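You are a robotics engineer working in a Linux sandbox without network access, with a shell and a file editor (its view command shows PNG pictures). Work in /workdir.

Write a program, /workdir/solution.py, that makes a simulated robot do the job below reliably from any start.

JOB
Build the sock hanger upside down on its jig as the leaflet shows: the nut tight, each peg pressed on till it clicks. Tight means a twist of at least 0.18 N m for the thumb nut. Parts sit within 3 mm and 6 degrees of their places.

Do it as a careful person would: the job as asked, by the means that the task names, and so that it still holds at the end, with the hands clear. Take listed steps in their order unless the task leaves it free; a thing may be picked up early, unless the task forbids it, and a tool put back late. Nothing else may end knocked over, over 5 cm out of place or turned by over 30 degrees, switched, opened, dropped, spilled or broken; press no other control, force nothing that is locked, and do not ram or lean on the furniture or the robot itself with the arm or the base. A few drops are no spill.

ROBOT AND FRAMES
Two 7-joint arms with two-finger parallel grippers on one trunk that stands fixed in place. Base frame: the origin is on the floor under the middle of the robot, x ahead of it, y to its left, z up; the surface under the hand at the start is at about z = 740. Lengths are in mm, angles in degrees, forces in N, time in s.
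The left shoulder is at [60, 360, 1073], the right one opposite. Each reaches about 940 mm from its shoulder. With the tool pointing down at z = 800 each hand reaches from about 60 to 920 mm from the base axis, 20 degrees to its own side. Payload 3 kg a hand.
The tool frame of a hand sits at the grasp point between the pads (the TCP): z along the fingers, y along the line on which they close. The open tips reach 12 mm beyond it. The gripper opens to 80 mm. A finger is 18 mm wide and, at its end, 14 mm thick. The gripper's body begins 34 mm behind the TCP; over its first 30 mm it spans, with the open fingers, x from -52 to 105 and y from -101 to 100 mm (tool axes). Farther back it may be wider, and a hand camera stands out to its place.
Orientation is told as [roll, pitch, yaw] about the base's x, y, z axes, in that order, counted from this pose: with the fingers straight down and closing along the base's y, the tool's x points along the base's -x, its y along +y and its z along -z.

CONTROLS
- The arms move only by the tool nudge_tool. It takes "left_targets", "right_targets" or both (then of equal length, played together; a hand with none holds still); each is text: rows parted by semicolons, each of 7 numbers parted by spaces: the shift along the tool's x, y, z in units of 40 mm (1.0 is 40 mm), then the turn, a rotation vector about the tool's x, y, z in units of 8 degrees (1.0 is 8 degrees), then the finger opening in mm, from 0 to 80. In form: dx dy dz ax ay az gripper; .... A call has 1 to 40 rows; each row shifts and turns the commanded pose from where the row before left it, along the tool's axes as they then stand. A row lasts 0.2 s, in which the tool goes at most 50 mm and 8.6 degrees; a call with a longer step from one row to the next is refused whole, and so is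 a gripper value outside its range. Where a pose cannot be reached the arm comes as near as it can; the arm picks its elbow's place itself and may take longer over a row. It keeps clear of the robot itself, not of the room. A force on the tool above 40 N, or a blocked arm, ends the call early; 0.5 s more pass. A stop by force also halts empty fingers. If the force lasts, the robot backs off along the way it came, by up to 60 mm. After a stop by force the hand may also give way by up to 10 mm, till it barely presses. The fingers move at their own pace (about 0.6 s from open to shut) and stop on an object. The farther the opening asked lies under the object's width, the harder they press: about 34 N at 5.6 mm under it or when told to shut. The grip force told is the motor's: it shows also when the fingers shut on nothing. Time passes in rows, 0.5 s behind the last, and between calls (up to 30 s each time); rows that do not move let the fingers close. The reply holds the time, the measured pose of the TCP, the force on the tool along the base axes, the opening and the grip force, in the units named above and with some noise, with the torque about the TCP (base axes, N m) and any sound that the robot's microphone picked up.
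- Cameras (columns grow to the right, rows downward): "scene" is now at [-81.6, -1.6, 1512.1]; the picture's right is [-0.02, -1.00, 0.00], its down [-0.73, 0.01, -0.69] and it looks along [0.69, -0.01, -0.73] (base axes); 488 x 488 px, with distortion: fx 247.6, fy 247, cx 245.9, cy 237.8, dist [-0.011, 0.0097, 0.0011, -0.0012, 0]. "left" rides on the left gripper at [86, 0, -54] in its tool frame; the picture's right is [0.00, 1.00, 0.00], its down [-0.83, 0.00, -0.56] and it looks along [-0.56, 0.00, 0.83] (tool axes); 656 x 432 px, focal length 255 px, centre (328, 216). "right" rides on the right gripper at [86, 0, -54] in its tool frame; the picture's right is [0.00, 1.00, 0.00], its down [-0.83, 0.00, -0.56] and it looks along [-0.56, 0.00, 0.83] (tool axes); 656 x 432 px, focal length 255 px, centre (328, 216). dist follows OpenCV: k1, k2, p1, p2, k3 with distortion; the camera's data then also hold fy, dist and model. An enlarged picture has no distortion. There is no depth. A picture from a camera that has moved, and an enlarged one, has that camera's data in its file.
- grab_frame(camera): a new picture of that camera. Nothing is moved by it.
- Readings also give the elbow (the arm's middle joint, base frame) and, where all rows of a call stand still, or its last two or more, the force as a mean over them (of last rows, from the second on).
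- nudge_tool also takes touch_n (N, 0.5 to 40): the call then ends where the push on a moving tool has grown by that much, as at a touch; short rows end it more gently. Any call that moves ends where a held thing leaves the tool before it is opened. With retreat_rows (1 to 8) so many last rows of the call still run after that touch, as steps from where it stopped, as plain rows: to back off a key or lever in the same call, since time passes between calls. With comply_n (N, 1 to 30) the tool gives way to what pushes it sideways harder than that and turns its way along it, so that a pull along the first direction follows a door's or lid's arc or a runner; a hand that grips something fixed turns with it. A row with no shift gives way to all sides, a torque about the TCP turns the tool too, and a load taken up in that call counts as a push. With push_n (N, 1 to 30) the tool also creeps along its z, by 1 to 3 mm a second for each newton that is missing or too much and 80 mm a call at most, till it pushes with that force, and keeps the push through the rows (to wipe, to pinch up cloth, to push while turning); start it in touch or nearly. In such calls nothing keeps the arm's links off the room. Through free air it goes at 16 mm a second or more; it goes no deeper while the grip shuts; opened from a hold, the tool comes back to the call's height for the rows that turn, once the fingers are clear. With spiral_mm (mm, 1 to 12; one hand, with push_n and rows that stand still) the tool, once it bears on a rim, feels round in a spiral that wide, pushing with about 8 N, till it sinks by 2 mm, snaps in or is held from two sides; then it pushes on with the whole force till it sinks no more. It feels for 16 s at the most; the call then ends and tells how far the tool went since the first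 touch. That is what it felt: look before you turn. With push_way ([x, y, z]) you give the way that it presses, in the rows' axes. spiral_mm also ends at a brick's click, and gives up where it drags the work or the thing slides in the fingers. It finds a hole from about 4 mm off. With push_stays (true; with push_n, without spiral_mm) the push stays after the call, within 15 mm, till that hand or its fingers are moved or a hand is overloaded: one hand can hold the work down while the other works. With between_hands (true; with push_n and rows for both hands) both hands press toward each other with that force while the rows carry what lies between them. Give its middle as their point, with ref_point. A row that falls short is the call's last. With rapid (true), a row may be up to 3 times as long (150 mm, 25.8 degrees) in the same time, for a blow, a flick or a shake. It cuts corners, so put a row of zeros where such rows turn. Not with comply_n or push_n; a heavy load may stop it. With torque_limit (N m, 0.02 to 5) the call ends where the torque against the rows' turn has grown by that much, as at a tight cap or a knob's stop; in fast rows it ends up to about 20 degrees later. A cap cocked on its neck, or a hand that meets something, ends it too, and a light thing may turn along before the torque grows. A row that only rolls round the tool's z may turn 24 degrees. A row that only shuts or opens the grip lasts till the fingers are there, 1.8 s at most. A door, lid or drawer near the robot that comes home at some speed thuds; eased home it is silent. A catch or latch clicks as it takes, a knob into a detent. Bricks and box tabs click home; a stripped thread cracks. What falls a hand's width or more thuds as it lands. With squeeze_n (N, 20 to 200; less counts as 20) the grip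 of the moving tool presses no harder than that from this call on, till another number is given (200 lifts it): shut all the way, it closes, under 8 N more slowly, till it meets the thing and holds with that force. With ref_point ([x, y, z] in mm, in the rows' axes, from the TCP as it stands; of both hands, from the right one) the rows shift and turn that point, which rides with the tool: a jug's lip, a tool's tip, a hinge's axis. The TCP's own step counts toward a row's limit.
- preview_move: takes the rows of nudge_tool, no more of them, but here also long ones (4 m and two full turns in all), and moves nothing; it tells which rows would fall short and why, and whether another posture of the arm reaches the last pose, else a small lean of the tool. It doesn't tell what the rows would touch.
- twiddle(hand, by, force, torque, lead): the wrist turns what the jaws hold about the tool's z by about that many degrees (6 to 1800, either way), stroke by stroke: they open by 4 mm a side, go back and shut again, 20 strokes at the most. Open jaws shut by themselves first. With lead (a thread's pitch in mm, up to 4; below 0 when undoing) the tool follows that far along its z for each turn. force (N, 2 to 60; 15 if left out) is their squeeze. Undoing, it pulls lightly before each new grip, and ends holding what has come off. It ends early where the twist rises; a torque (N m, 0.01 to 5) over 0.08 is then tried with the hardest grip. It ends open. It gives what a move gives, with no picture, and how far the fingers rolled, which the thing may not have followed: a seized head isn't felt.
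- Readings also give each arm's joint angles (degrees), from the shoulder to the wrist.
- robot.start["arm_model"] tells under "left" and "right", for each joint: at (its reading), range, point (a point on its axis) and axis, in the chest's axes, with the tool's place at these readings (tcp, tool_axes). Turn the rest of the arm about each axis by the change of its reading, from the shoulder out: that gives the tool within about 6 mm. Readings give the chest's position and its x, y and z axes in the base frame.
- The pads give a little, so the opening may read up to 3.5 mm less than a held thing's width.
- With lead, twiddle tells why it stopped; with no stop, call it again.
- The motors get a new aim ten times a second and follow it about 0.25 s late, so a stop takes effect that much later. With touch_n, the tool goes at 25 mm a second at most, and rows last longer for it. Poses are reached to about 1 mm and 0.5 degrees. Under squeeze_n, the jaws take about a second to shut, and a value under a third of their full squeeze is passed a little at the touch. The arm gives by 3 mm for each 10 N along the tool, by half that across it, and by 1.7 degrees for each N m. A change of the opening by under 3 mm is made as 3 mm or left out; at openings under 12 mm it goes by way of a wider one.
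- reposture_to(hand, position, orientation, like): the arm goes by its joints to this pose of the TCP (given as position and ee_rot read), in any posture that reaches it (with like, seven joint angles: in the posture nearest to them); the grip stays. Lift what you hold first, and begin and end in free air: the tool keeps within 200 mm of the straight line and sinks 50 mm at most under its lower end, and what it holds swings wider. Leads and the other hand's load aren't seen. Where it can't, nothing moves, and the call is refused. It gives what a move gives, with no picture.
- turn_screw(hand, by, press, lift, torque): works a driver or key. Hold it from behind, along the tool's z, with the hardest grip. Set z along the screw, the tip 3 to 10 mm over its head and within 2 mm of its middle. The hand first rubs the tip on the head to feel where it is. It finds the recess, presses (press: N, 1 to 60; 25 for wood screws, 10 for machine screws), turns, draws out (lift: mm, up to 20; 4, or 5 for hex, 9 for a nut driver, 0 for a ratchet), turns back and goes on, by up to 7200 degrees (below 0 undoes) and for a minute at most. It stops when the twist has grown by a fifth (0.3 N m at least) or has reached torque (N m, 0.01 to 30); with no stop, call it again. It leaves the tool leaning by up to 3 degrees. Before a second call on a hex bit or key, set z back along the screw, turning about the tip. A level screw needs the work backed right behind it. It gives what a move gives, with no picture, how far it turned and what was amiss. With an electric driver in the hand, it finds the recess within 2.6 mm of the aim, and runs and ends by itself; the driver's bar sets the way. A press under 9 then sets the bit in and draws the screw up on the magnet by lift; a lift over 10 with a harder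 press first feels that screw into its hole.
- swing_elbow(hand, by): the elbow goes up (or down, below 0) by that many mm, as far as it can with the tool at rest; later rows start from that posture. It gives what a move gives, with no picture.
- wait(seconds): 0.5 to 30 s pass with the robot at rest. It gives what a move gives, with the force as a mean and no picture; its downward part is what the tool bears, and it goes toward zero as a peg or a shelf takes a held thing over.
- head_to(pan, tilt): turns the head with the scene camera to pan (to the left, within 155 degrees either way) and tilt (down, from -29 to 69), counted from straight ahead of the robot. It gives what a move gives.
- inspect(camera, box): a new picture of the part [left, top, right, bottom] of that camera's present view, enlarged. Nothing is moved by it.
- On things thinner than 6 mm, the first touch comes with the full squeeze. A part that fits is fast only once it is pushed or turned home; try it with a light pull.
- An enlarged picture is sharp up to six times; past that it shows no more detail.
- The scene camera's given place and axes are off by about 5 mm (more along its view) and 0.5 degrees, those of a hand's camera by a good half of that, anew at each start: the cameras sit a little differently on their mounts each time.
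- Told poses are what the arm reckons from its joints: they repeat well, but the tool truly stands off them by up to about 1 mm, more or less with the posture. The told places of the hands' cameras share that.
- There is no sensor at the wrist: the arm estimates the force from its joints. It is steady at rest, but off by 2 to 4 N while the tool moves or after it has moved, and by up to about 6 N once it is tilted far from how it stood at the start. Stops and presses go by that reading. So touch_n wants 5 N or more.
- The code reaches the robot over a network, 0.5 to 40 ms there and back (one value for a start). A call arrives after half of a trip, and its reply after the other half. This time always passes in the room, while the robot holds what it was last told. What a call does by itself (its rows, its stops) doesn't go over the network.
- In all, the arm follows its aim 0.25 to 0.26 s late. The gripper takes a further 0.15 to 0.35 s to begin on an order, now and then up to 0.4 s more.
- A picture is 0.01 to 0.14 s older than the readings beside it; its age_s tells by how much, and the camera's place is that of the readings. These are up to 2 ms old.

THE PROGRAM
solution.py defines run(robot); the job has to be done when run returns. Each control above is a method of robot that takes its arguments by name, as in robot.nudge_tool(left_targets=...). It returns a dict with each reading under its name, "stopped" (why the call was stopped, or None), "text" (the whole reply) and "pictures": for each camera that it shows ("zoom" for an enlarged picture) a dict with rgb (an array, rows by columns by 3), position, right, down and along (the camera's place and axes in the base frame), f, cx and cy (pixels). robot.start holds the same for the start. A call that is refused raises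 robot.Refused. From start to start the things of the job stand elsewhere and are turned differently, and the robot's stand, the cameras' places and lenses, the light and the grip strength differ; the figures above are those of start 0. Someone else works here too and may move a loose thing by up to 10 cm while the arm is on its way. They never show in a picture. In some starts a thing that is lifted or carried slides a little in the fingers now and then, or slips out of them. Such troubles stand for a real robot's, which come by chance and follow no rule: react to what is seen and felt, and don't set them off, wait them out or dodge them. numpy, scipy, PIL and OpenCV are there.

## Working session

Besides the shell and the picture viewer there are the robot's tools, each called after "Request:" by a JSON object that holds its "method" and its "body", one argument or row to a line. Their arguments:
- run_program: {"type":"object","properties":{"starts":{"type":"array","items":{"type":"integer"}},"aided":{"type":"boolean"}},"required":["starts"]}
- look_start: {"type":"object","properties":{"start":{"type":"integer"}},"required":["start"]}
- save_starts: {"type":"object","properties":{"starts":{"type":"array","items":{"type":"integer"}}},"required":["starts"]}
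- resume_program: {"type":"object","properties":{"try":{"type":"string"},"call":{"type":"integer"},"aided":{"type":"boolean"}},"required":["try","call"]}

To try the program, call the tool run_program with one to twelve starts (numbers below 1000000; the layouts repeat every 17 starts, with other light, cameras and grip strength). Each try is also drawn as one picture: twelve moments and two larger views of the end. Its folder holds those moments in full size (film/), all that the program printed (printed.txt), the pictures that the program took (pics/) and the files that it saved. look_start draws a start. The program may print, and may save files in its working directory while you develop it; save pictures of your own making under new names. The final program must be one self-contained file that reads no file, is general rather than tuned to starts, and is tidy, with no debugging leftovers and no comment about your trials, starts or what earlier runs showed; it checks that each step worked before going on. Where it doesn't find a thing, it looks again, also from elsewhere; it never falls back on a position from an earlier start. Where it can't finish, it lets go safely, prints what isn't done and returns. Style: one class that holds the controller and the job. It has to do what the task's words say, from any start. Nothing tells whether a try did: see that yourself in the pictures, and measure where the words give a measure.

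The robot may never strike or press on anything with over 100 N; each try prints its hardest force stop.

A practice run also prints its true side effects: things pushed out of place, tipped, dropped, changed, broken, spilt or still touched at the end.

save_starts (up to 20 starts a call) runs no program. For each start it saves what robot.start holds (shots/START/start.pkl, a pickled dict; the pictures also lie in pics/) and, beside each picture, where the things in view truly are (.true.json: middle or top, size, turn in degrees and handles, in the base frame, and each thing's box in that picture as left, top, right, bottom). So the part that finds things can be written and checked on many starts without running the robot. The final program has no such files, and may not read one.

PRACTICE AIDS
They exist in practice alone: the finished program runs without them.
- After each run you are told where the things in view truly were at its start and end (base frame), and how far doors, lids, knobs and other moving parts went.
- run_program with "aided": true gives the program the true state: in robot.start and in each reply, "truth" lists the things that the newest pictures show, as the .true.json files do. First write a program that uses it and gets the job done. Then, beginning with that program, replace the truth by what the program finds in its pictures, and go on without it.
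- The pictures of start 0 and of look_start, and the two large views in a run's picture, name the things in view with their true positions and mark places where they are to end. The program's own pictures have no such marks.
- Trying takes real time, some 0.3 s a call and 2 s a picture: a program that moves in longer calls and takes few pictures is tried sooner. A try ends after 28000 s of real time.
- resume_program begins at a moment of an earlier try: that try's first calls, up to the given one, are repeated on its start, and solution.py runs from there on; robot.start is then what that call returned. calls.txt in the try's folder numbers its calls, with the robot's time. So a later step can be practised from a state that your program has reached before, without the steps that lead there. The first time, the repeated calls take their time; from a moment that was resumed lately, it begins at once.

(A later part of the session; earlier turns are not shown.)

```bash
cd /workdir/src; cat c_camera.py d_find.py
```

```text
    # ---- pictures and edge fitting

    @staticmethod
    def camera_pose(picture):
        pose = at(*picture['position'])
        pose[:3, :3] = Rotation.from_matrix(np.c_[picture['right'], picture['down'], picture['along']]).as_matrix()
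        return pose

    def view(self, hand, picture=None, pose=None):
        """A hand camera's view from a tool pose: that of a picture, or just its geometry."""
        pose = self.tcp(hand) if pose is None else pose
        data = picture or self.lens[hand]
        return SimpleNamespace(
            pose=pose @ self.mount[hand], f=data['f'], centre=np.array([data['cx'], data['cy']]) - 0.5,
            size=np.array(data['rgb'].shape[1::-1]), fingers=[(self.fingers(self.state[hand + '_grip_width']), pose)],
            image=picture and cv2.GaussianBlur(picture['rgb'].astype(np.float32), (0, 0), 0.7))

    @staticmethod
    def fingers(width):
        """The two fingers, a little enlarged, as things that hide what lies behind them."""
        pad = block(-9.8, 9.8, -0.5, 15.5, -6.5, 12.5)
        shank = np.vstack([block(-10, 10, 4, 16, -7, -6), block(-15, 15, 18, 42, -46, -45)])
        return shape([(solid + [0, width / 2, 0]) * [1, side, 1] for solid in (pad, shank) for side in (1, -1)], pitch=99)

    def photo(self, hand, points=None, least=0.22):
        """A new view of the hand's camera, enlarged on the points if there are any."""
        if points is None:
            return self.view(hand, self.robot.grab_frame(camera=hand)['pictures'][hand])
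        whole = self.view(hand)
        pixels = self.project(whole, points).clip(0, whole.size)
        half = whole.size / 2 * np.clip(((np.ptp(pixels, axis=0) + 36) / whole.size).max(), least, 1)
        middle = np.clip((pixels.min(0) + pixels.max(0)) / 2, half, whole.size - half)
        box = [int(value) for value in (*(middle - half), *(middle + half))]
        return self.view(hand, self.robot.inspect(camera=hand, box=box)['pictures']['zoom'])

    def calibrate(self, hand):
        """Correct where the camera sits on the hand from the edges of the wide open pads."""
        gap, lines = self.state[hand + '_grip_width'] / 2, []
        for side in (1, -1):
            lines += [((8.8, side * (gap + 9.6), -4.5), (8.8, side * (gap + 9.6), 6), (1, 0, 0)),
                      ((8.8, side * (gap + 2.5), 9.55), (8.8, side * (gap + 8), 9.55), (1, 0, 0)),
                      ((-8.8, side * (gap + 3), -5.7), (-8.8, side * (gap + 8.5), -5.7), (0, 0, -1))]
        to_camera = inv(self.mount[hand])
        pads = shape(lines=[(*carry(to_camera, ends), to_camera[:3, :3] @ normal) for *ends, normal in lines], pitch=0.3)
        views = [self.photo(hand, carry(self.tcp(hand), [[0, side * (gap + 4), 3]])) for side in (1, -1)]
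        error = np.eye(4)
        for search, brighter in ((7, 40), (1, 255)):
            dimmed = [SimpleNamespace(**{**vars(view), 'pose': np.eye(4), 'fingers': [], 'image': np.minimum(
                view.image, np.percentile(view.image, 6, axis=(0, 1)).astype(np.float32) + brighter)}) for view in views]
            error, share = self.fit(dimmed, pads, error, (2, 2, 2, 0.2, 0.2, 0.2), search)
        if share > 0.85:
            self.mount[hand] = self.mount[hand] @ inv(error)
        return share > 0.85

    @staticmethod
    def project(view, points):
        points = carry(inv(view.pose), points)
        return view.centre + view.f * points[..., :2] / np.maximum(points[..., 2:], 1)

    @staticmethod
    def ground(view, pixels, height):
        """Where the rays through these pixels meet a level plane."""
        flat = (np.asarray(pixels, float) - view.centre) / view.f
        rays = np.concatenate([flat, np.ones_like(flat[..., :1])], -1) @ view.pose[:3, :3].T
        return view.pose[:3, 3] + rays * (height - view.pose[2, 3]) / np.minimum(rays[..., 2:], -1e-3)

    @staticmethod
    def behind(points, eye, form):
        """Which points the solids of a shape hide from the eye, all in the shape's frame."""
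        distance = norm(eye - points, axis=1)
        rays, hidden = (eye - points) / distance[:, None], np.zeros(len(points), bool)
        for planes in form.planes:
            rate = rays @ planes[:, :3].T
            crossing = -(points @ planes[:, :3].T + planes[:, 3] + 0.02) / np.where(abs(rate) < 1e-9, 1e-9, rate)
            enter = np.where(rate < 0, crossing, 0.05).max(1).clip(0.05)
            hidden |= enter < np.minimum(np.where(rate >= 0, crossing, np.inf).min(1), distance)
        return hidden

    def visible(self, view, form, pose, screens=()):
        """The edge samples of a shape that the view should show; screens are (shape, pose) of other things."""
        edges = form.edges
        sight = carry(inv(pose), view.pose[:3, 3]) - edges[:, :3]
        one, other = (sight * edges[:, 6:9]).sum(1) > 0, (sight * edges[:, 9:12]).sum(1) > 0
        pixels = self.project(view, carry(pose, edges[:, :3]))
        framed = ((pixels > 4) & (pixels < view.size - 5)).all(1)
        edges = edges[framed & np.where(edges[:, 12] > 0, one | other, one != other)]
        for screen, place in [(form, pose), *view.fingers, *screens]:
            points = carry(inv(place) @ pose, edges[:, :3])
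            edges = edges[~self.behind(points, carry(inv(place), view.pose[:3, 3]), screen)]
        return edges

    def across(self, view, edges, pose):
        """The pixels of edge samples and the directions across the edges there."""
        pixels = self.project(view, carry(pose, edges[:, :3]))
        along = self.project(view, carry(pose, edges[:, :3] + 0.1 * edges[:, 3:6])) - pixels
        return pixels, along[:, ::-1] * [1, -1] / (norm(along, axis=1, keepdims=True) + 1e-9)

    @staticmethod
    def sample(image, pixels):
        pixels = pixels.astype(np.float32)
        return cv2.remap(image, pixels[..., 0], pixels[..., 1], cv2.INTER_LINEAR, borderMode=cv2.BORDER_REPLICATE)

    def best_shift(self, view, pixels, normals, reach):
        """Move all samples together onto the picture's edges; rare directions count as much as common ones."""
        step = max(1.0, reach / 20)
        image = cv2.GaussianBlur(view.image, (0, 0), 0.7 * step)
        line = np.arange(-int(reach / step), int(reach / step) + 1) * step
        shifts = np.stack(np.meshgrid(line, line), -1).reshape(-1, 2)
        few = slice(None, None, max(1, len(pixels) // 300))
        slope = sum(self.sample(cv2.Sobel(image, cv2.CV_32F, 1 - axis, axis) * step / 8, pixels[few, None] + shifts)
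                    * normals[few, axis, None, None] for axis in (0, 1))
        rarity = 1 / ((normals[few] @ normals[few].T) ** 8).sum(1)
        score = rarity @ np.sqrt(norm(slope, axis=2).clip(0, 40)) * (1 - 0.15 * (shifts ** 2).sum(1) / reach ** 2)
        return pixels + shifts[score.argmax()], np.ones(len(pixels))

    def nearest_edges(self, view, pixels, normals, reach):
        """Move each sample onto the strongest edge near it; also give the trust in that edge."""
        line = np.arange(-reach - 2, reach + 2.01, 0.5)
        grid = pixels[:, None] + normals[:, None] * line[:, None]
        profile = sum(self.sample(view.image, grid + aside * normals[:, None, ::-1] * [1, -1])
                      for aside in (-1.5, 0, 1.5)) / 3
        slope = 2 * norm(gaussian_filter1d(profile, 1.2, axis=1, order=1), axis=2)
        peaks = (slope[:, 1:-1] > slope[:, :-2]) & (slope[:, 1:-1] >= slope[:, 2:])
        score = peaks * np.sqrt(slope[:, 1:-1]) * np.exp(-(line[1:-1] / reach) ** 2)
        best = score.argmax(1) + 1
        before, peak, after = (slope[np.arange(len(pixels)), best + k] for k in (-1, 0, 1))
        distance = line[best] + (0.25 * (before - after) / np.minimum(before - 2 * peak + after, -1e-6)).clip(-0.5, 0.5)
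        return pixels + normals * distance[:, None], np.clip((peak - 2) / 4, 0, 1) * (score.max(1) > 0)

    def fit(self, views, form, pose, leeway, search, screens=(), pivot=None):
        """Fit a shape's edges to pictures, starting up to `search` mm off.

        The leeway tells how freely the shape may shift and turn along its own axes, or those of
        the pivot. Returned are the pose and the share of the visible edge samples that were found.
        """
        leeway, step = np.array(leeway, float) + 1e-4, np.zeros(6)
        pivot = pose if pivot is None else pivot
        arm = inv(pivot) @ pose
        for stage, distance in enumerate((search, 2.0, search, 2.0, 1.2, 0.7, 0.5, 0.4)):
            now, matches, coarse = pivot @ offset(step) @ arm, [], stage in (0, 2)
            for view in views:
                edges = self.visible(view, form, now, screens)
                if len(edges) >= 10:
                    scale = view.f / np.median(carry(inv(view.pose) @ now, edges[:, :3])[:, 2])
                    reach = max(2.0, min(distance, search) * scale)
                    pixels, normals = self.across(view, edges, now)
                    found, trust = (self.best_shift if coarse else self.nearest_edges)(view, pixels, normals, reach)
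                    tolerance = np.full(len(edges), 50.0 if coarse else max(0.6, reach / 3))
                    weight = trust * 12 / len(edges) / max(0.3, 0.15 * scale) ** 2 / (9 if coarse else 1)
                    matches.append((view, carry(arm, edges[:, :3]), found, normals, trust, tolerance, weight))
            if not matches:
                return pose, 0.0
            trust, tolerance, weight = (np.concatenate([match[k] for match in matches]) for k in (4, 5, 6))

            def misses(trial):
                return np.concatenate([((self.project(seen, carry(pivot @ offset(trial), points)) - goal) * way).sum(1)
                                       for seen, points, goal, way, *_ in matches])

            for _ in range(4):
                miss = misses(step)
                slopes = np.array([(misses(step + tiny) - miss) / 0.01 for tiny in np.eye(6) * 0.01]).T
                weights = weight / (1 + (miss / tolerance) ** 2)
                step = step - np.linalg.solve(slopes.T @ (slopes * weights[:, None]) + np.diag(leeway ** -2),
                                              slopes.T @ (weights * miss) + step / leeway ** 2)
        return pivot @ offset(step) @ arm, np.mean(trust * (abs(miss) < 2 * tolerance))

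    # ---- finding things

    def silhouette(self, view, things, grow=0, corner=(0, 0), size=None):
        """The pixels that these (shape, pose) pairs cover, in the picture or in a window of it."""
        canvas = np.zeros((view.size if size is None else size)[::-1], np.uint8)
        for form, pose in things:
            for solid in form.solids:
                pixels = (self.project(view, carry(pose, solid)) - corner).clip(-3000, 3000)
                cv2.fillConvexPoly(canvas, cv2.convexHull(np.int32(pixels.round())), 1)
        return cv2.dilate(canvas, np.ones((2 * grow + 1,) * 2, np.uint8)) > 0

    def placed(self, things):
        return [(self.shapes[thing.kind], thing.pose) for thing in things]

    @staticmethod
    def colour_masks(view):
        """The pixels of each colour, with the grey table as the measure of the light."""
        pixels = view.image[::4, ::4].reshape(-1, 3)
        saturation = np.ptp(pixels, axis=1) / (pixels.max(1) + 1)
        grey = np.median(pixels[saturation <= min(0.25, np.median(saturation))], axis=0)
        hue, sat, value = cv2.split(cv2.cvtColor(view.image / grey, cv2.COLOR_RGB2HSV))
        around = cv2.medianBlur(np.uint8(value[::4, ::4].clip(0, 2.5) * 100), 35)
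        level = value * 100 / np.maximum(cv2.resize(around, value.shape[::-1]), 1)
        lit = value > 0.25
        return {
            'teal': (hue > 150) & (hue < 200) & (sat > 0.35) & lit,
            'blue': (hue > 205) & (hue < 255) & (sat > 0.36) & lit,
            'red': ((hue < 14) | (hue > 340)) & (sat > 0.5) & lit,
            'yellow': (hue > 37) & (hue < 68) & (sat > 0.8 - 0.02 * (hue - 37).clip(0, 12)) & lit,
            'tinted': (hue > 33) & (hue < 68) & (sat > 0.68) | (hue > 205) & (hue < 290) & (sat > 0.18),
            'wood': (hue > 18) & (hue < 48) & (sat > 0.24) & (sat < 0.75),
            'white': (level > 1.17) & (sat < 0.2),
            'black': (level < 0.55) & (value < 0.5) & (sat < 0.35),
        }

    def supports(self, view, pixel):
        """The heights of the tops that a thing seen at this pixel may lie on."""
        heights = [TABLE]
        for thing in self.loose + self.built:
            if thing.kind in ('board', 'jig'):
                top = TABLE + self.shapes[thing.kind].box[1, 2]
                x, y, _ = abs(carry(inv(thing.pose), self.ground(view, pixel, top + 15)))
                if thing.kind == 'board' and x < 82 and y < 44:
                    heights = [top]
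                elif thing.kind == 'jig' and max(x, y) < 130 and min(x, y) < 40:
                    heights.append(top + 8)
        return heights

    def lay_over(self, view, kind, weights, pixel, rest, period, height):
        """The pose, lying in a given way near a pixel, whose silhouette gathers the most weight."""
        form = self.shapes[kind]
        middle = carry(rest, form.middle)
        spot = self.ground(view, pixel, height + middle[2])
        span = norm(form.edges[:, :3] - form.middle, axis=1).max()
        half = int(1.4 * span * view.f / (view.pose[2, 3] - spot[2])) + 4
        corner = np.int32(pixel) - half
        window = cv2.getRectSubPix(weights, (3 * half, 3 * half), tuple(corner + half - 0.5))
        best = (-np.inf, None)
        for yaw in np.arange(0, period, np.clip(250 / span, 4, 12)):
            pose = at(*spot) @ turn('z', yaw) @ at(*-middle) @ rest
            stamp = self.silhouette(view, [(form, pose)], corner=corner, size=(2 * half, 2 * half))
            _, score, _, place = cv2.minMaxLoc(cv2.matchTemplate(window, np.float32(stamp), cv2.TM_CCORR))
            if score > best[0]:
                best = score, at(*self.ground(view, pixel + place - half / 2, spot[2]) - spot) @ pose
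        return best

    def explain(self, wide, views, kind, blob, weights, level=True):
        """How well a thing of this kind, lying level or propped up, explains a blob, and in which pose."""
        form, pixel = self.shapes[kind], np.argwhere(blob).mean(0)[::-1]
        heights = [TABLE] if COLOURS[kind] == 'wood' else self.supports(wide, pixel)
        guesses = [self.lay_over(wide, kind, weights, pixel, *rest, height)
                   for rest in (resting_poses(kind) if level else propped_poses(form)) for height in heights]
        guesses.sort(key=lambda guess: -guess[0])
        best = (0.0, None)
        for guess in [pose for score, pose in guesses[:16] if score >= 0.6 * guesses[0][0]]:
            middle = carry(guess, form.middle)
            if kind in PEGS and not fallen(guess):
                yaws = range(0, 180, 20) if level else (0,)
            else:
                yaws = (0, 180) if kind in ('arm', *PEGS) else (0,)
            for yaw in yaws:
                pose = at(*middle) @ turn('z', yaw) @ at(*-middle) @ guess
                pose, share = self.fit_lying(views, kind, pose, self.placed(self.built), level)
                cover = self.silhouette(wide, [(form, pose)])
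                near = blob & self.silhouette(wide, [(form, pose)], grow=12)
                overlap = (cover & blob).sum() / max(1, (cover & (weights != 0) | near).sum())
                quality = share * np.sqrt(overlap) * (0.85 if not level else 0.93 if fallen(pose) else 1)
                if quality > best[0] and (cover & blob).sum() > (0.25 if kind in PEGS else 0.4) * cover.sum():
                    best = quality, pose
        return best

    def fit_lying(self, views, kind, pose, screens, level=True):
        """Fit a loose thing; a level one keeps its height and tilt."""
        form, leeway = self.shapes[kind], (4, 4, 0, 0, 0, 10) if level else (4, 4, 4, 12, 12, 12)
        return self.fit(views, form, pose, leeway, 5, screens, at(*carry(pose, form.middle)))

    def close_up(self, hand, wide, blob, close_ups, aside=False):
        """An enlarged view of a blob, straight or from a little to one side; one taken already is used again."""
        rim = cv2.dilate(np.uint8(blob), np.ones((11, 11), np.uint8))
        points = self.ground(wide, np.argwhere(rim)[:, ::-1], TABLE)
        for view in close_ups[aside]:
            pixels = self.project(view, points)
            if (pixels > 0).all() and (pixels < view.size).all():
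                return view
        here = self.tcp(hand)
        if aside:
            way = np.copysign(70, carry(inv(here), points.mean(0))[1])
            self.move(hand, self.within_reach(hand, here @ at(y=way)), rest=2)
        close_ups[aside].append(self.photo(hand, np.vstack([points, points + [0, 0, 40 * aside]]), least=0.3))
        if aside:
            self.move(hand, here, rest=2)
        return close_ups[aside][-1]

    @staticmethod
    def below(view, point, slope):
        return norm((point - view.pose[:3, 3])[:2]) < slope * (view.pose[2, 3] - TABLE)

    def detect(self, hand, wide, kind, masks, close_ups):
        """The things of a kind that the view shows from above, apart from those known already."""
        colour, form = COLOURS[kind], self.shapes[kind]
        hidden = self.silhouette(wide, wide.fingers + self.placed(self.built), grow=3)
        known = self.placed(thing for thing in self.built + self.loose if thing.kind == kind)
        own = masks[colour] & ~self.silhouette(wide, known, grow=4)
        if colour in ('white', 'black', 'wood'):
            own &= ~hidden
        hidden |= np.any([masks[other] for other in ('teal', 'tinted', *PEGS)], axis=0)
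        weights = np.float32(np.where(own, 1, np.where(hidden, 0, -1)))
        weights[[0, -1]] = weights[:, [0, -1]] = 0
        own = cv2.morphologyEx(np.uint8(own), cv2.MORPH_OPEN, np.ones((3, 3), np.uint8))
        count, labels = cv2.connectedComponents(cv2.dilate(own, np.ones((13 if colour == 'wood' else 3,) * 2, np.uint8)))
        found = []
        for label in range(1, count):
            blob = (labels == label) & (own > 0)
            while blob.any() and not (blob[[1, -2]].any() or blob[:, [1, -2]].any()):
                spot = self.ground(wide, np.argwhere(blob).mean(0)[::-1], TABLE)
                size = blob.sum() / max(1, self.silhouette(wide, [(form, at(*spot))]).sum())
                reach = min(norm((spot - self.shoulder(side))[:2]) for side in HANDS)
                least, most = (0.2, 8) if kind in PEGS else (0.35, 3)
                if not (self.below(wide, spot, 0.75) and reach < 960 and least < size < most):
                    break
                views = [wide if colour == 'wood' else self.close_up(hand, wide, blob, close_ups)]
                quality, pose = self.explain(wide, views, kind, blob, weights)
                if quality < 0.65 and kind in PEGS and size > 0.4:
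                    views.append(self.close_up(hand, wide, blob, close_ups, aside=True))
                    quality, pose = max((self.explain(wide, views, kind, blob, weights, level) for level in (True, False)),
                                        key=lambda answer: answer[0])
                if quality < 0.4:
                    break
                found.append(SimpleNamespace(kind=kind, pose=pose, quality=quality))
                cover = self.silhouette(wide, [(form, pose)], grow=4)
                blob, weights[cover] = blob & ~cover, 0
        return sorted(found, key=lambda thing: -thing.quality)

    def look_from_above(self, x, y):
        """Bring a hand's camera over a point, with the hand that is at work if it reaches there."""
        poses = {hand: at(x, y, TABLE + 215) @ turn('z', self.bearing(hand, (x, y))) @ tool(-47, 0, 0, 0, 30)
                 for hand in HANDS}
        hand = max(HANDS, key=lambda side: self.stretch(side, poses[side])[0] + 90 * (side not in self.parked))
        self.travel(hand, self.within_reach(hand, poses[hand]), 80)
        return hand, self.photo(hand)

    def survey(self, x, y):
        """Look down at a point and note anew the loose things that lie round it."""
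        hand, wide = self.look_from_above(x, y)
        masks, close_ups = self.colour_masks(wide), ([], [])
        covered, earlier = self.silhouette(wide, wide.fingers, grow=12), []
        for thing in self.loose:
            middle = carry(thing.pose, self.shapes[thing.kind].middle)
            column, row = np.int32(self.project(wide, middle).clip(0, wide.size - 1))
            if self.below(wide, middle, 0.6) and not covered[row, column]:
                earlier.append(thing)
                self.forget(thing)
        for kind in ('board', 'arm', 'disc', 'nut', *PEGS):
            wanted = self.count(kind) - sum(thing.kind == kind for thing in self.built)
            found = self.detect(hand, wide, kind, masks, close_ups) if wanted else []
            unexplained = masks[COLOURS[kind]] & ~self.silhouette(wide, self.placed(found), grow=3)
            found += [thing for thing in earlier if thing.kind == kind
                      and unexplained[self.silhouette(wide, self.placed([thing]))].mean() > 0.4]
            older = [thing for thing in self.loose if thing.kind == kind]
            for thing in (found + older)[wanted:]:
                self.forget(thing)
            self.loose += found[:wanted]

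    def forget(self, thing):
        self.loose = [other for other in self.loose if other is not thing]

    @staticmethod
    def count(kind):
        return 4 if kind in ('arm', 'yellow', 'blue') else 1

    def stations(self):
        """Points that the cameras look down on to cover the table within the arms' reach."""
        return [(x, y * side) for x, y in ((740, 220), (640, 60), (860, 120), (640, 400), (860, 400), (700, 580))
                for side in (1, -1)]

    def search(self, kind):
        """Look over the table till every loose thing of a kind is known."""
        points = sorted(self.stations(), key=lambda point: (point[1] > 0) == (kind in PEGS))
        board_seen = False
        while points and sum(thing.kind == kind for thing in self.loose + self.built) < self.count(kind):
            boards = [thing for thing in self.loose if thing.kind == 'board']
            if kind in PEGS and boards and not board_seen:
                points.insert(0, boards[0].pose[:2, 3])
                board_seen = True
            self.survey(*points.pop(0))
        things = [thing for thing in self.loose if thing.kind == kind]
        if not things:
            raise RuntimeError('no %s was found' % self.title(kind))
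        return things

    def find_jig(self):
        """Find the jig and the hub on it; the hub's frame has its y axis along the jig's slot."""
        for x, y in [(720, -10)] + self.stations():
            hand, wide = self.look_from_above(x, y)
            for jig in self.detect(hand, wide, 'jig', self.colour_masks(wide), None):
                jig.pose = max((jig.pose @ turn('z', angle) for angle in (0, 90, 180, 270)), key=lambda pose: pose[0, 0])
                hub = SimpleNamespace(kind='hub', pose=jig.pose @ at(z=76), parent=None, seat=np.eye(4))
                close = self.photo(hand, self.cloud(hub))
                hub.pose, share = self.fit([close], self.shapes['hub'], hub.pose, (3, 3, 0, 0, 0, 2), 4)
                if share > 0.4:
                    jig.parent = None
                    self.jig, self.hub, self.built = jig, hub, [jig, hub]
                    self.home = at(*(hub.pose - jig.pose)[:3, 3]) @ jig.pose
                    return
        raise RuntimeError('the jig with its hub was not found')
```

```bash
cd /workdir/src; cat e_plan.py t_dev.py t_exp.py; cat ../dev/tr.py; ls /workdir /workdir/runs 2>/dev/null | tail -40
```

```text
    # ---- choosing grasps

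    @staticmethod
    def tip(lean):
        """How far the lowest corner of a leaning finger lies under the TCP."""
        return 12 * np.cos(np.radians(lean)) + 8.8 * np.sin(np.radians(abs(lean)))

    @staticmethod
    def symmetry(kind):
        return [turn('z', angle) for angle in range(0, 360, 360 if kind == 'arm' else 180 if kind in PEGS else 15)]

    @staticmethod
    def gap(boxes, points):
        """The least distance between points and boxes, up to 25 mm."""
        points = points[((points > boxes[:, 0].min(0) - 25) & (points < boxes[:, 1].max(0) + 25)).all(1)]
        outside = np.maximum(boxes[:, None, 0] - points, points - boxes[:, None, 1]).clip(0)
        return np.sqrt((outside ** 2).sum(2).min(initial=625))

    def obstacles(self, *apart):
        """Points on all things but the given ones, drawn out downward so that they stand for a way from above."""
        points = np.vstack([self.cloud(thing) for thing in self.built + self.loose
                            if not any(thing is other for other in apart)])
        points = np.vstack([points - [0, 0, depth] for depth in (0, 12, 28, 48)])
        return points[np.unique(points[:, :3] // 2 @ [1e6, 1e3, 1], return_index=True)[1]]

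    def effort(self, hand, pose, opening, obstacles, margin=2.5):
        """A cost that grows as a tool pose nears the arm's limits or the things round it; endless past them."""
        spare, roll, wrist = self.stretch(hand, pose)
        lowest = min(carry(pose, self.hand_corners)[:, 2].min(), wrist[:, 2].min() - 72)
        if spare < margin or not -200 < roll < 117 or lowest < TABLE + 3 or slant(pose) < 113:
            return np.inf
        room = min(self.gap(hand_boxes(opening), carry(inv(pose), obstacles)), norm(obstacles - wrist[:, None], axis=2).min() - 72)
        return np.inf if room < margin else 14 / room + 8 / spare + max(0, roll - 95) / 12

    def grasps(self, thing):
        """Ways to hold a thing: a cost, the tool's pose in the thing's frame, and the width."""
        kind, leans = thing.kind, (0, 10, 20, 27, 33, 38, 42, 46)
        if fallen(thing.pose):
            ways = self.lying_grasps(thing)
        elif kind == 'arm':
            ways = [(abs(lean) / 20 + (x + 22) / 25, tool(x, 0, self.tip(lean) + 2, side, lean), 16)
                    for x, side, lean in product((-22, -12, 0, 16), (0, 180), (-12, *leans[:6]))]
        elif kind in PEGS:
            ways = [(lean / 15 + (z - 52) / 8, tool(0, 0, z, 0, lean), 11.8)
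                    for z, lean in product((52, 57), (0, 8, 15, 19, 26, 33, 40, 43))]
        else:
            floor, width = (4.7, 20) if kind == 'disc' else (1.5, 29)
            ways = [(lean / 20, tool(0, 0, floor + self.tip(lean), 0, lean), width) for lean in leans]
        own = self.shapes[kind].edges[:, :3]
        return [way for way in ways if self.gap(hand_boxes(), carry(inv(way[1]), own)) > 2]

    def lying_grasps(self, thing):
        """Level grasps on a thing that has fallen over; from the leaning ones a turn of the hand stands it up."""
        kind, pose, leans = thing.kind, thing.pose, (0, -12, 15, 30)
        if kind == 'arm':
            axis, places = pose[:3, 0], [((x, 0, 5), 10) for x in (-12, -30, 27)]
        elif kind in PEGS:
            axis, leans = pose[:3, 2], leans + (-25, 48, 51)
            across = abs(pose[2, 1::-1]) / norm(pose[2, :2])
            places = [((0, 0, z), across @ (21.6 - 0.208 * z, 11.8)) for z in (22, 29, 36, 43, 50)]
        else:
            axis, places, leans = pose[:3, 2], [((0, 0, 6), 29)] * (kind == 'nut'), leans + (-25, 49)
        ways = []
        for (place, width), way, lean in product(places, (0, 180), leans):
            x, y, z = carry(pose, place)
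            grasp = tool(x, y, z - 3.8 + self.tip(lean), azimuth(axis) + way, lean)
            ways.append((abs(lean) / 40, inv(pose) @ grasp, width))
        return ways

    def holds(self, thing, obstacles):
        """The grasps in which a hand can take a thing where it lies."""
        turns, options = self.symmetry(thing.kind)[:1 if fallen(thing.pose) else None], []
        for hand, (number, (cost, grasp, width)), twist, (play, extra) in product(
                HANDS, enumerate(self.grasps(thing)), turns, ((11, 0), (6, 1.5))):
            cost += extra + 0.5 * (hand in self.parked)
            cost += self.effort(hand, thing.pose @ twist @ grasp, width + play, obstacles)
            if cost < np.inf:
                options.append(SimpleNamespace(cost=cost, hand=hand, thing=thing, number=number, twist=twist,
                                               grasp=twist @ grasp, width=width, opening=width + play))
        return options

    def plans(self, thing, seats, *apart):
        """For each of the seats that a thing can be brought to, the best way to do it."""
        obstacles, turns = self.obstacles(thing, *apart), self.symmetry(thing.kind)
        holds = self.holds(thing, obstacles)
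        for seat in seats:
            ends, options = {}, []
            for hold in holds:
                if (key := (hold.hand, hold.number)) not in ends:
                    grasp = inv(hold.twist) @ hold.grasp
                    ends[key] = min(((self.effort(hold.hand, seat @ twist @ grasp, hold.width + 9, obstacles), seat @ twist)
                                     for twist in turns), key=lambda end: end[0])
                cost, goal = ends[key]
                if cost < np.inf:
                    options.append(SimpleNamespace(**{**vars(hold), 'cost': hold.cost + cost}, goal=goal @ inv(hold.twist)))
            for option in sorted(options, key=lambda option: option.cost)[:20]:
                if all(self.posture(option.hand, pose @ option.grasp)[1] < 0.5 for pose in (thing.pose, option.goal)):
                    yield option
                    break

    def plan(self, things, seat, *apart):
        """The best way to bring one of the things into the pose of a seat, or None."""
        options = [option for thing in things for option in self.plans(thing, [seat], *apart)]
        return min(options, key=lambda option: option.cost, default=None)

    @staticmethod
    def moved(thing, pose):
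        return SimpleNamespace(kind=thing.kind, pose=pose)

    def free_places(self, thing, attitude=np.eye(4)):
        """Poses for a thing, upright or in a given attitude, on bare table beside the jig; the nearest first."""
        form, obstacles = self.shapes[thing.kind], self.obstacles(thing)[:, :2]
        body = carry(attitude, form.edges[:, :3])
        rest = at(*-carry(attitude, form.middle)[:2], -body[:, 2].min()) @ attitude
        room = 25 + norm(carry(rest, form.edges[:, :3])[:, :2], axis=1).max()
        spots = [carry(self.jig.pose, [x, y * side, 0])
                 for x, y, side in product((-130, -90, -30, 30), (90, 130, 190, 250, 310, 380), (1, -1))]
        spots = [spot for spot in spots if norm(obstacles - spot[:2], axis=1).min() > room]
        waiting = [other.pose[:2, 3] for other in self.loose if fallen(other.pose) and not fallen(thing.pose)]
        spots.sort(key=lambda spot: 3 * abs(spot[0] - 695) + (-norm(spot[:2] - waiting[0]) if waiting else
                                                              norm(spot[:2] - thing.pose[:2, 3])))
        yaws = range(0, 360 if slant(attitude) > 1 else 360 // len(self.symmetry(thing.kind)), 45)
        return [at(*spot[:2], TABLE) @ turn('z', yaw) @ rest for spot in spots[:16 if fallen(attitude) else 30] for yaw in yaws]

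    def plan_upright(self, thing, seat, *apart):
        """A way to stand a thing where it can be taken to the seat; a peg off its narrow side may rock the last bit."""
        narrow = thing.kind in PEGS and abs(thing.pose[2, 0]) > 0.7
        places = self.free_places(thing, turn('y', 6 * narrow))
        return next((plan for plan in self.plans(thing, places, *apart)
                     if self.plan([self.moved(thing, plan.goal)], seat, thing, *apart)), None)

    def plan_detour(self, things, seat):
        """A way to stand one of the things in the open, or else to lay a fallen one where it can be righted."""
        for thing in things:
            if not (fallen(thing.pose) and askew(thing)) and (plan := self.plan_upright(thing, seat)):
                return plan
        for thing in things:
            for plan in self.plans(thing, self.free_places(thing, thing.pose) if fallen(thing.pose) else ()):
                if thing.kind == 'arm' or self.plan_upright(self.moved(thing, plan.goal), seat, thing):
                    return plan
        return None

    def plan_clearing(self, things, seat):
        """A way to move aside the nearest of the parts that stand round one of the things."""
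        for thing in things:
            middle = carry(thing.pose, self.shapes[thing.kind].middle)
            others = [other for other in self.loose if other is not thing and other.kind != 'board']
            for other in sorted(others, key=lambda other: norm(other.pose[:2, 3] - middle[:2])):
                if norm(other.pose[:2, 3] - middle[:2]) < 140 and not fallen(other.pose):
                    if first := self.plan_upright(other, seat):
                        return first
        return None

    def fingertip_moves(self, thing, way, obstacles):
        """Ways to shift a thing with one fingertip of the wide open hand: set behind it, or pressed on its flat top."""
        body, along = self.cloud(thing), way / norm(way)
        middle = carry(thing.pose, self.shapes[thing.kind].middle) * [1, 1, 0]
        lane = body[abs((body - middle) @ np.cross(along, [0, 0, 1])) < 12]
        behind = middle + along * (((lane - middle) @ along).min() - 15)
        floor, top = body[:, 2].min(), lane[:, 2].max()
        touches = [(False, behind + [0, 0, z], azimuth(way) + side)
                   for z in (floor + 3.5, TABLE + 11.5) if floor + 3 < z < top - 4 for side in range(0, 360, 90)]
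        if thing.kind not in PEGS or abs(thing.pose[2, 1]) > 0.7 and abs(thing.pose[:3, 2] @ along) > 0.9:
            touches += [(True, middle + [0, 0, top], side) for side in range(0, 360, 15)]
        around = np.vstack([obstacles, body])
        for (pressed, point, side), hand, lean, finger in product(touches, HANDS, (-10, 0, 10, 22, 33, 44, 52), (47, -47)):
            start = tool(0, 0, 0, side, lean)
            start = at(*point - carry(start, [-5.5 * np.sign(lean), finger, 12])) @ start
            cost = self.effort(hand, start, 80, obstacles if pressed else around, 3) + pressed * abs(lean) / 8
            if cost < np.inf:
                yield SimpleNamespace(cost=cost, hand=hand, thing=thing, start=start, way=way, pressed=pressed)

    def plan_shift(self, things, seat):
        """A way to slide one of the things over the table to where it can be taken."""
        for thing in things:
            obstacles, body = self.obstacles(thing), self.cloud(thing)
            if self.holds(thing, obstacles) if fallen(thing.pose) else thing.kind in PEGS and thing.pose[2, 3] > TABLE + 5:
                continue
            options, tree = [], cKDTree(obstacles[obstacles[:, 2] > body[:, 2].min() + 2])
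            for angle, (length, extra) in product(range(0, 360, 30), ((70, 0), (35, 3))):
                way = carry(turn('z', angle), [length, 0, 0])
                steps = [at(*way * share) for share in (0.15, 0.3, 0.5, 0.75, 1)]
                moved = self.moved(thing, steps[-1] @ thing.pose)
                if min(tree.query(carry(step, body))[0].min() for step in steps) < 3 or self.cloud(moved)[:, 0].min() < NEAR_EDGE:
                    continue
                if self.holds(moved, obstacles) if fallen(thing.pose) else self.plan([moved], seat, thing):
                    for option in sorted(self.fingertip_moves(thing, way, obstacles), key=lambda move: move.cost)[:12]:
                        option.cost += extra + 3 * sum(norm(way - other) < 1 for other in self.shifts)
                        option.cost += sum(self.effort(option.hand, step @ option.start, 80, obstacles, 3) for step in steps) / 3
                        options.append(option)
            for option in sorted(options, key=lambda option: option.cost):
                ends = option.start, at(*option.way) @ option.start
                if option.cost < np.inf and all(self.posture(option.hand, pose)[1] < 0.5 for pose in ends):
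                    return option
        return None


class Recorder:
    def __init__(s, robot):
        s.r = robot; s.start = robot.start; s.Refused = robot.Refused; s.log = []; s.fits = {}
    def __getattr__(s, name):
        def call(**kw):
            try: r = getattr(s.r, name)(**kw)
            except s.Refused as e:
                s.log.append((name, kw, str(e))); raise
            lite = dict(r); lite['pictures'] = {k: {a: b for a, b in p.items() if a != 'rgb'} for k, p in r.get('pictures', {}).items()}
            s.log.append((name, kw, lite))
            return r
        return call


def instrument(b, rec, out):
    import time
    def note(*a): out.append('[%d] ' % len(rec.log) + ' '.join(str(x) for x in a))
    def fmt(M): return '%s%s' % (M[:3, 3].round(1).tolist(), spin(M).round(1).tolist())
    def wrap(name, after):
        f = getattr(b, name)
        def g(*a, **k):
            try: r = f(*a, **k)
            except RuntimeError as e:
                if name in ('move', 'pick', 'install', 'fit_part'): note('!!', name, e)
                raise
            after(r, *a, **k); return r
        setattr(b, name, g)
    def mv(r, hand, *poses, **k):
        S = b.state
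        note('  move', hand[0], S['t'], S[hand + '_position'], (b.tcp(hand) - poses[-1])[:3, 3].round(1).tolist() if poses else '', k.get('touch_n', ''), 'STOP' if S['stopped'] else '', 'F', S[hand + '_force'], 'w', S[hand + '_grip_width'], S.get('heard', ''), 'q', np.round(S[hand + '_joint angles']).astype(int).tolist())
    wrap('move', mv)
    last = {}
    def ft(r, views, form, pose, *a, **k):
        last['fit'] = '%s %.2f' % (fmt(inv(pose) @ r[0]), r[1])
        kind = next((n for n, f in b.shapes.items() if f is form), 'group')
        rec.fits.setdefault(len(rec.log), []).append((kind, pose, r[0], r[1]))
    wrap('fit', ft)
    wrap('measure', lambda r, *a, **k: note(' measure', last['fit']))
    ch = b.check_hold
    def check_hold():
        before = b.held.in_hand; n = len(rec.log) + 1; r = ch()
        note(' hold', fmt(inv(before) @ b.held.in_hand), '%.2f' % max(f[3] for f in rec.fits[n])); return r
    b.check_hold = check_hold
    wrap('straighten', lambda r, t: note('CENTRE', t.kind, '', spin(t.seat)[2].round(), '.'))
    def turns(r):
        tr = [t['yaw'] + 90 for l in rec.log[-14:] if isinstance(l[2], dict) for t in l[2].get('truth', []) if t['name'] == 'hanger hub']
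        note('ASIDE', 'yYXx', r.round(1), 'hub', (b.hub.pose - b.home)[1, 3].round(1), spin(inv(b.home) @ b.hub.pose)[2].round(1), 'true', tr[-1:])
    wrap('arm_turns', turns)
    wrap('pick', lambda r, p: note(' picked', last['fit']))
    wrap('calibrate', lambda r, h: note('cal', h, last['fit']))
    wrap('locate', lambda r, h, base, **k: note(' locate', base.kind, fmt(base.pose)))
    wrap('lower', lambda r, *a: note(' lower %.1f' % r))
    wrap('press', lambda r, h, g, e: note(' press', r, (b.tcp(h) - g)[:3, 3].round(1).tolist()))
    wrap('survey', lambda r, x, y: note('survey', round(x), round(y), ['%s %d %d %d y%d s%d q%.2f' % (t.kind, *t.pose[:3, 3], np.degrees(np.arctan2(t.pose[1, 0], t.pose[0, 0])), slant(t.pose), t.quality) for t in b.loose if norm(t.pose[:2, 3] - (x, y)) < 170]))
    def pl(p):
        if p: note('PLAN', p.thing.kind, p.hand, 'cost %.1f' % p.cost, p.thing.pose[:3, 3].round().tolist(), '->', p.goal[:3, 3].round().tolist(), 'grasp', p.grasp[:3, 3].round().tolist(), 'lean %.0f' % (180 - slant(p.thing.pose @ p.grasp)), 'open', p.opening)
    pk = b.pick; b.pick = lambda p: (pl(p), pk(p))
    wrap('set_down', lambda r, p: note('SETDOWN', fmt(p)))
    wrap('plan_shift', lambda p, *a: p and note('DRAG', p.hand, p.pressed, 'lean %.0f' % (180 - slant(p.start)), fmt(p.start), p.way.round(), '%.1f' % p.cost))
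    return note


def job(b, note): b.work()


RESUME = None
KEEP = ('opening', 'mount', 'parked', 'loose', 'built', 'jig', 'hub', 'held', 'pressing', 'home', 'tight', 'state')


def run(robot):
    import pickle, traceback
    rec = Recorder(robot); out = []; snaps = {}
    if RESUME:
        d = pickle.load(open('/workdir/runs/%s/log.pkl' % RESUME[0], 'rb')); rec.start = d['start']
    b = HangerBuilder(rec)
    if RESUME: vars(b).update(pickle.loads(d['snaps'][RESUME[1]])); b.state = robot.start
    note = instrument(b, rec, out); f = b.attempt
    def attempt(*a):
        snaps[len(rec.log)] = pickle.dumps({k: v for k, v in vars(b).items() if k in KEEP}); note('STEP', a[1] if len(a) > 1 else a[0].__name__)
        return f(*a)
    b.attempt = attempt
    try: job(b, note)
    except Exception: print(traceback.format_exc()[-500:])
    finally:
        pickle.dump(dict(start=rec.start, log=rec.log, fits=rec.fits, mount=b.mount, snaps=snaps), open('log.pkl', 'wb')); open('trace.txt', 'w').write('\n'.join(out) + '\n')

RESUME = ('025_start4', 214)


def job(b, note):
    b.tight = True; b.loose = []; b.parked = {'left'}; b.opening['right'] = 80
    b.survey(700, -320)
    print([(t['name'][:3], [round(x) for x in t['centre']], t['tilt']) for t in b.robot.grab_frame(camera='right')['truth'] if 'peg' in t['name'] and t['tilt'] > 3])
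    print('   ', ['%s %d %d %d s%d q%.2f' % (t.kind, *carry(t.pose, [0, 0, 28.7]), slant(t.pose), t.quality) for t in b.loose if t.kind in PEGS])
    b.attempt(b.fit_part, 'red', b.hub, at(z=36) @ turn('z', 90))
    arms = sorted(b.fitted('arm'), key=lambda arm: -arm.pose[:2, 3] @ (2, 1))
    for (kind, x), arm in product((('yellow', 5), ('blue', 49)), arms):
        b.attempt(b.fit_part, kind, arm, at(x, 0, 10))
    b.park(*HANDS)
"""compact digest of a run's trace"""
import sys,re
for name in sys.argv[1:]:
    out=[]; F=None; fmax=0
    for l in open('/workdir/runs/%s/trace.txt'%name):
        w=l.split(); n=w[0]
        if w[1]=='STEP': out.append('\n'+n+w[2][:3])
        elif w[1]=='PLAN': out.append('%s%s'%(w[3][0].upper(),w[w.index('lean')+1]))
        elif w[1]=='CENTRE': out.append('C'+w[2]+w[4]+w[-1])
        elif w[1]=='ASIDE': out.append(' '.join(w[2:]))
        elif w[1]=='SETDOWN': out.append('DOWN')
        elif w[1]=='DRAG': out.append('DRAG')
        elif w[1]=='survey': out.append('S')
        elif w[1]=='lower': out.append('l'+w[2]); fmax=0
        elif w[1]=='press': out.append('%s(%.0fN %s)'%('click' if w[2]=='True' else 'NOCLICK',fmax,''.join(w[3:])[1:-1]))
        elif w[1]=='!!' and w[2]!='fit_part': out.append('!!'+n+' '.join(w[3:])[:60])
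        elif w[1] in('hold','picked','measure'):
            v=[float(x) for x in re.findall(r'-?\d+\.\d+',l)]; d=sum(x*x for x in v[:3])**.5; r=sum(x*x for x in v[3:6])**.5
            if d>1.5 or v[6]<0.6 or r>2.5: out.append('%s%s%.1f/%.0f/q%.2f'%(w[1][0],n,d,r,v[6]))
        elif w[1]=='move':
            m=re.search(r'F \[([^\]]*)\]',l); fmax=max(fmax,float(m.group(1).split(',')[2]))
    print(name,' '.join(out))
015_start7
015_start9
017_start0
018_start0
018_start13
018_start9
019_start0
020_start0
021_start0
022_start0
022_start13
023_start13
023_start3
023_start9
024_start3
025_start1
025_start2
025_start4
025_start5
026_start5
027_start4
028_start0
029_start0
030_start4
031_start4
032_start4
033_start4
034_start4
035_start10
035_start11
035_start12
035_start14
035_start15
035_start16
035_start18
035_start20
035_start26
035_start6
035_start7
035_start8
```

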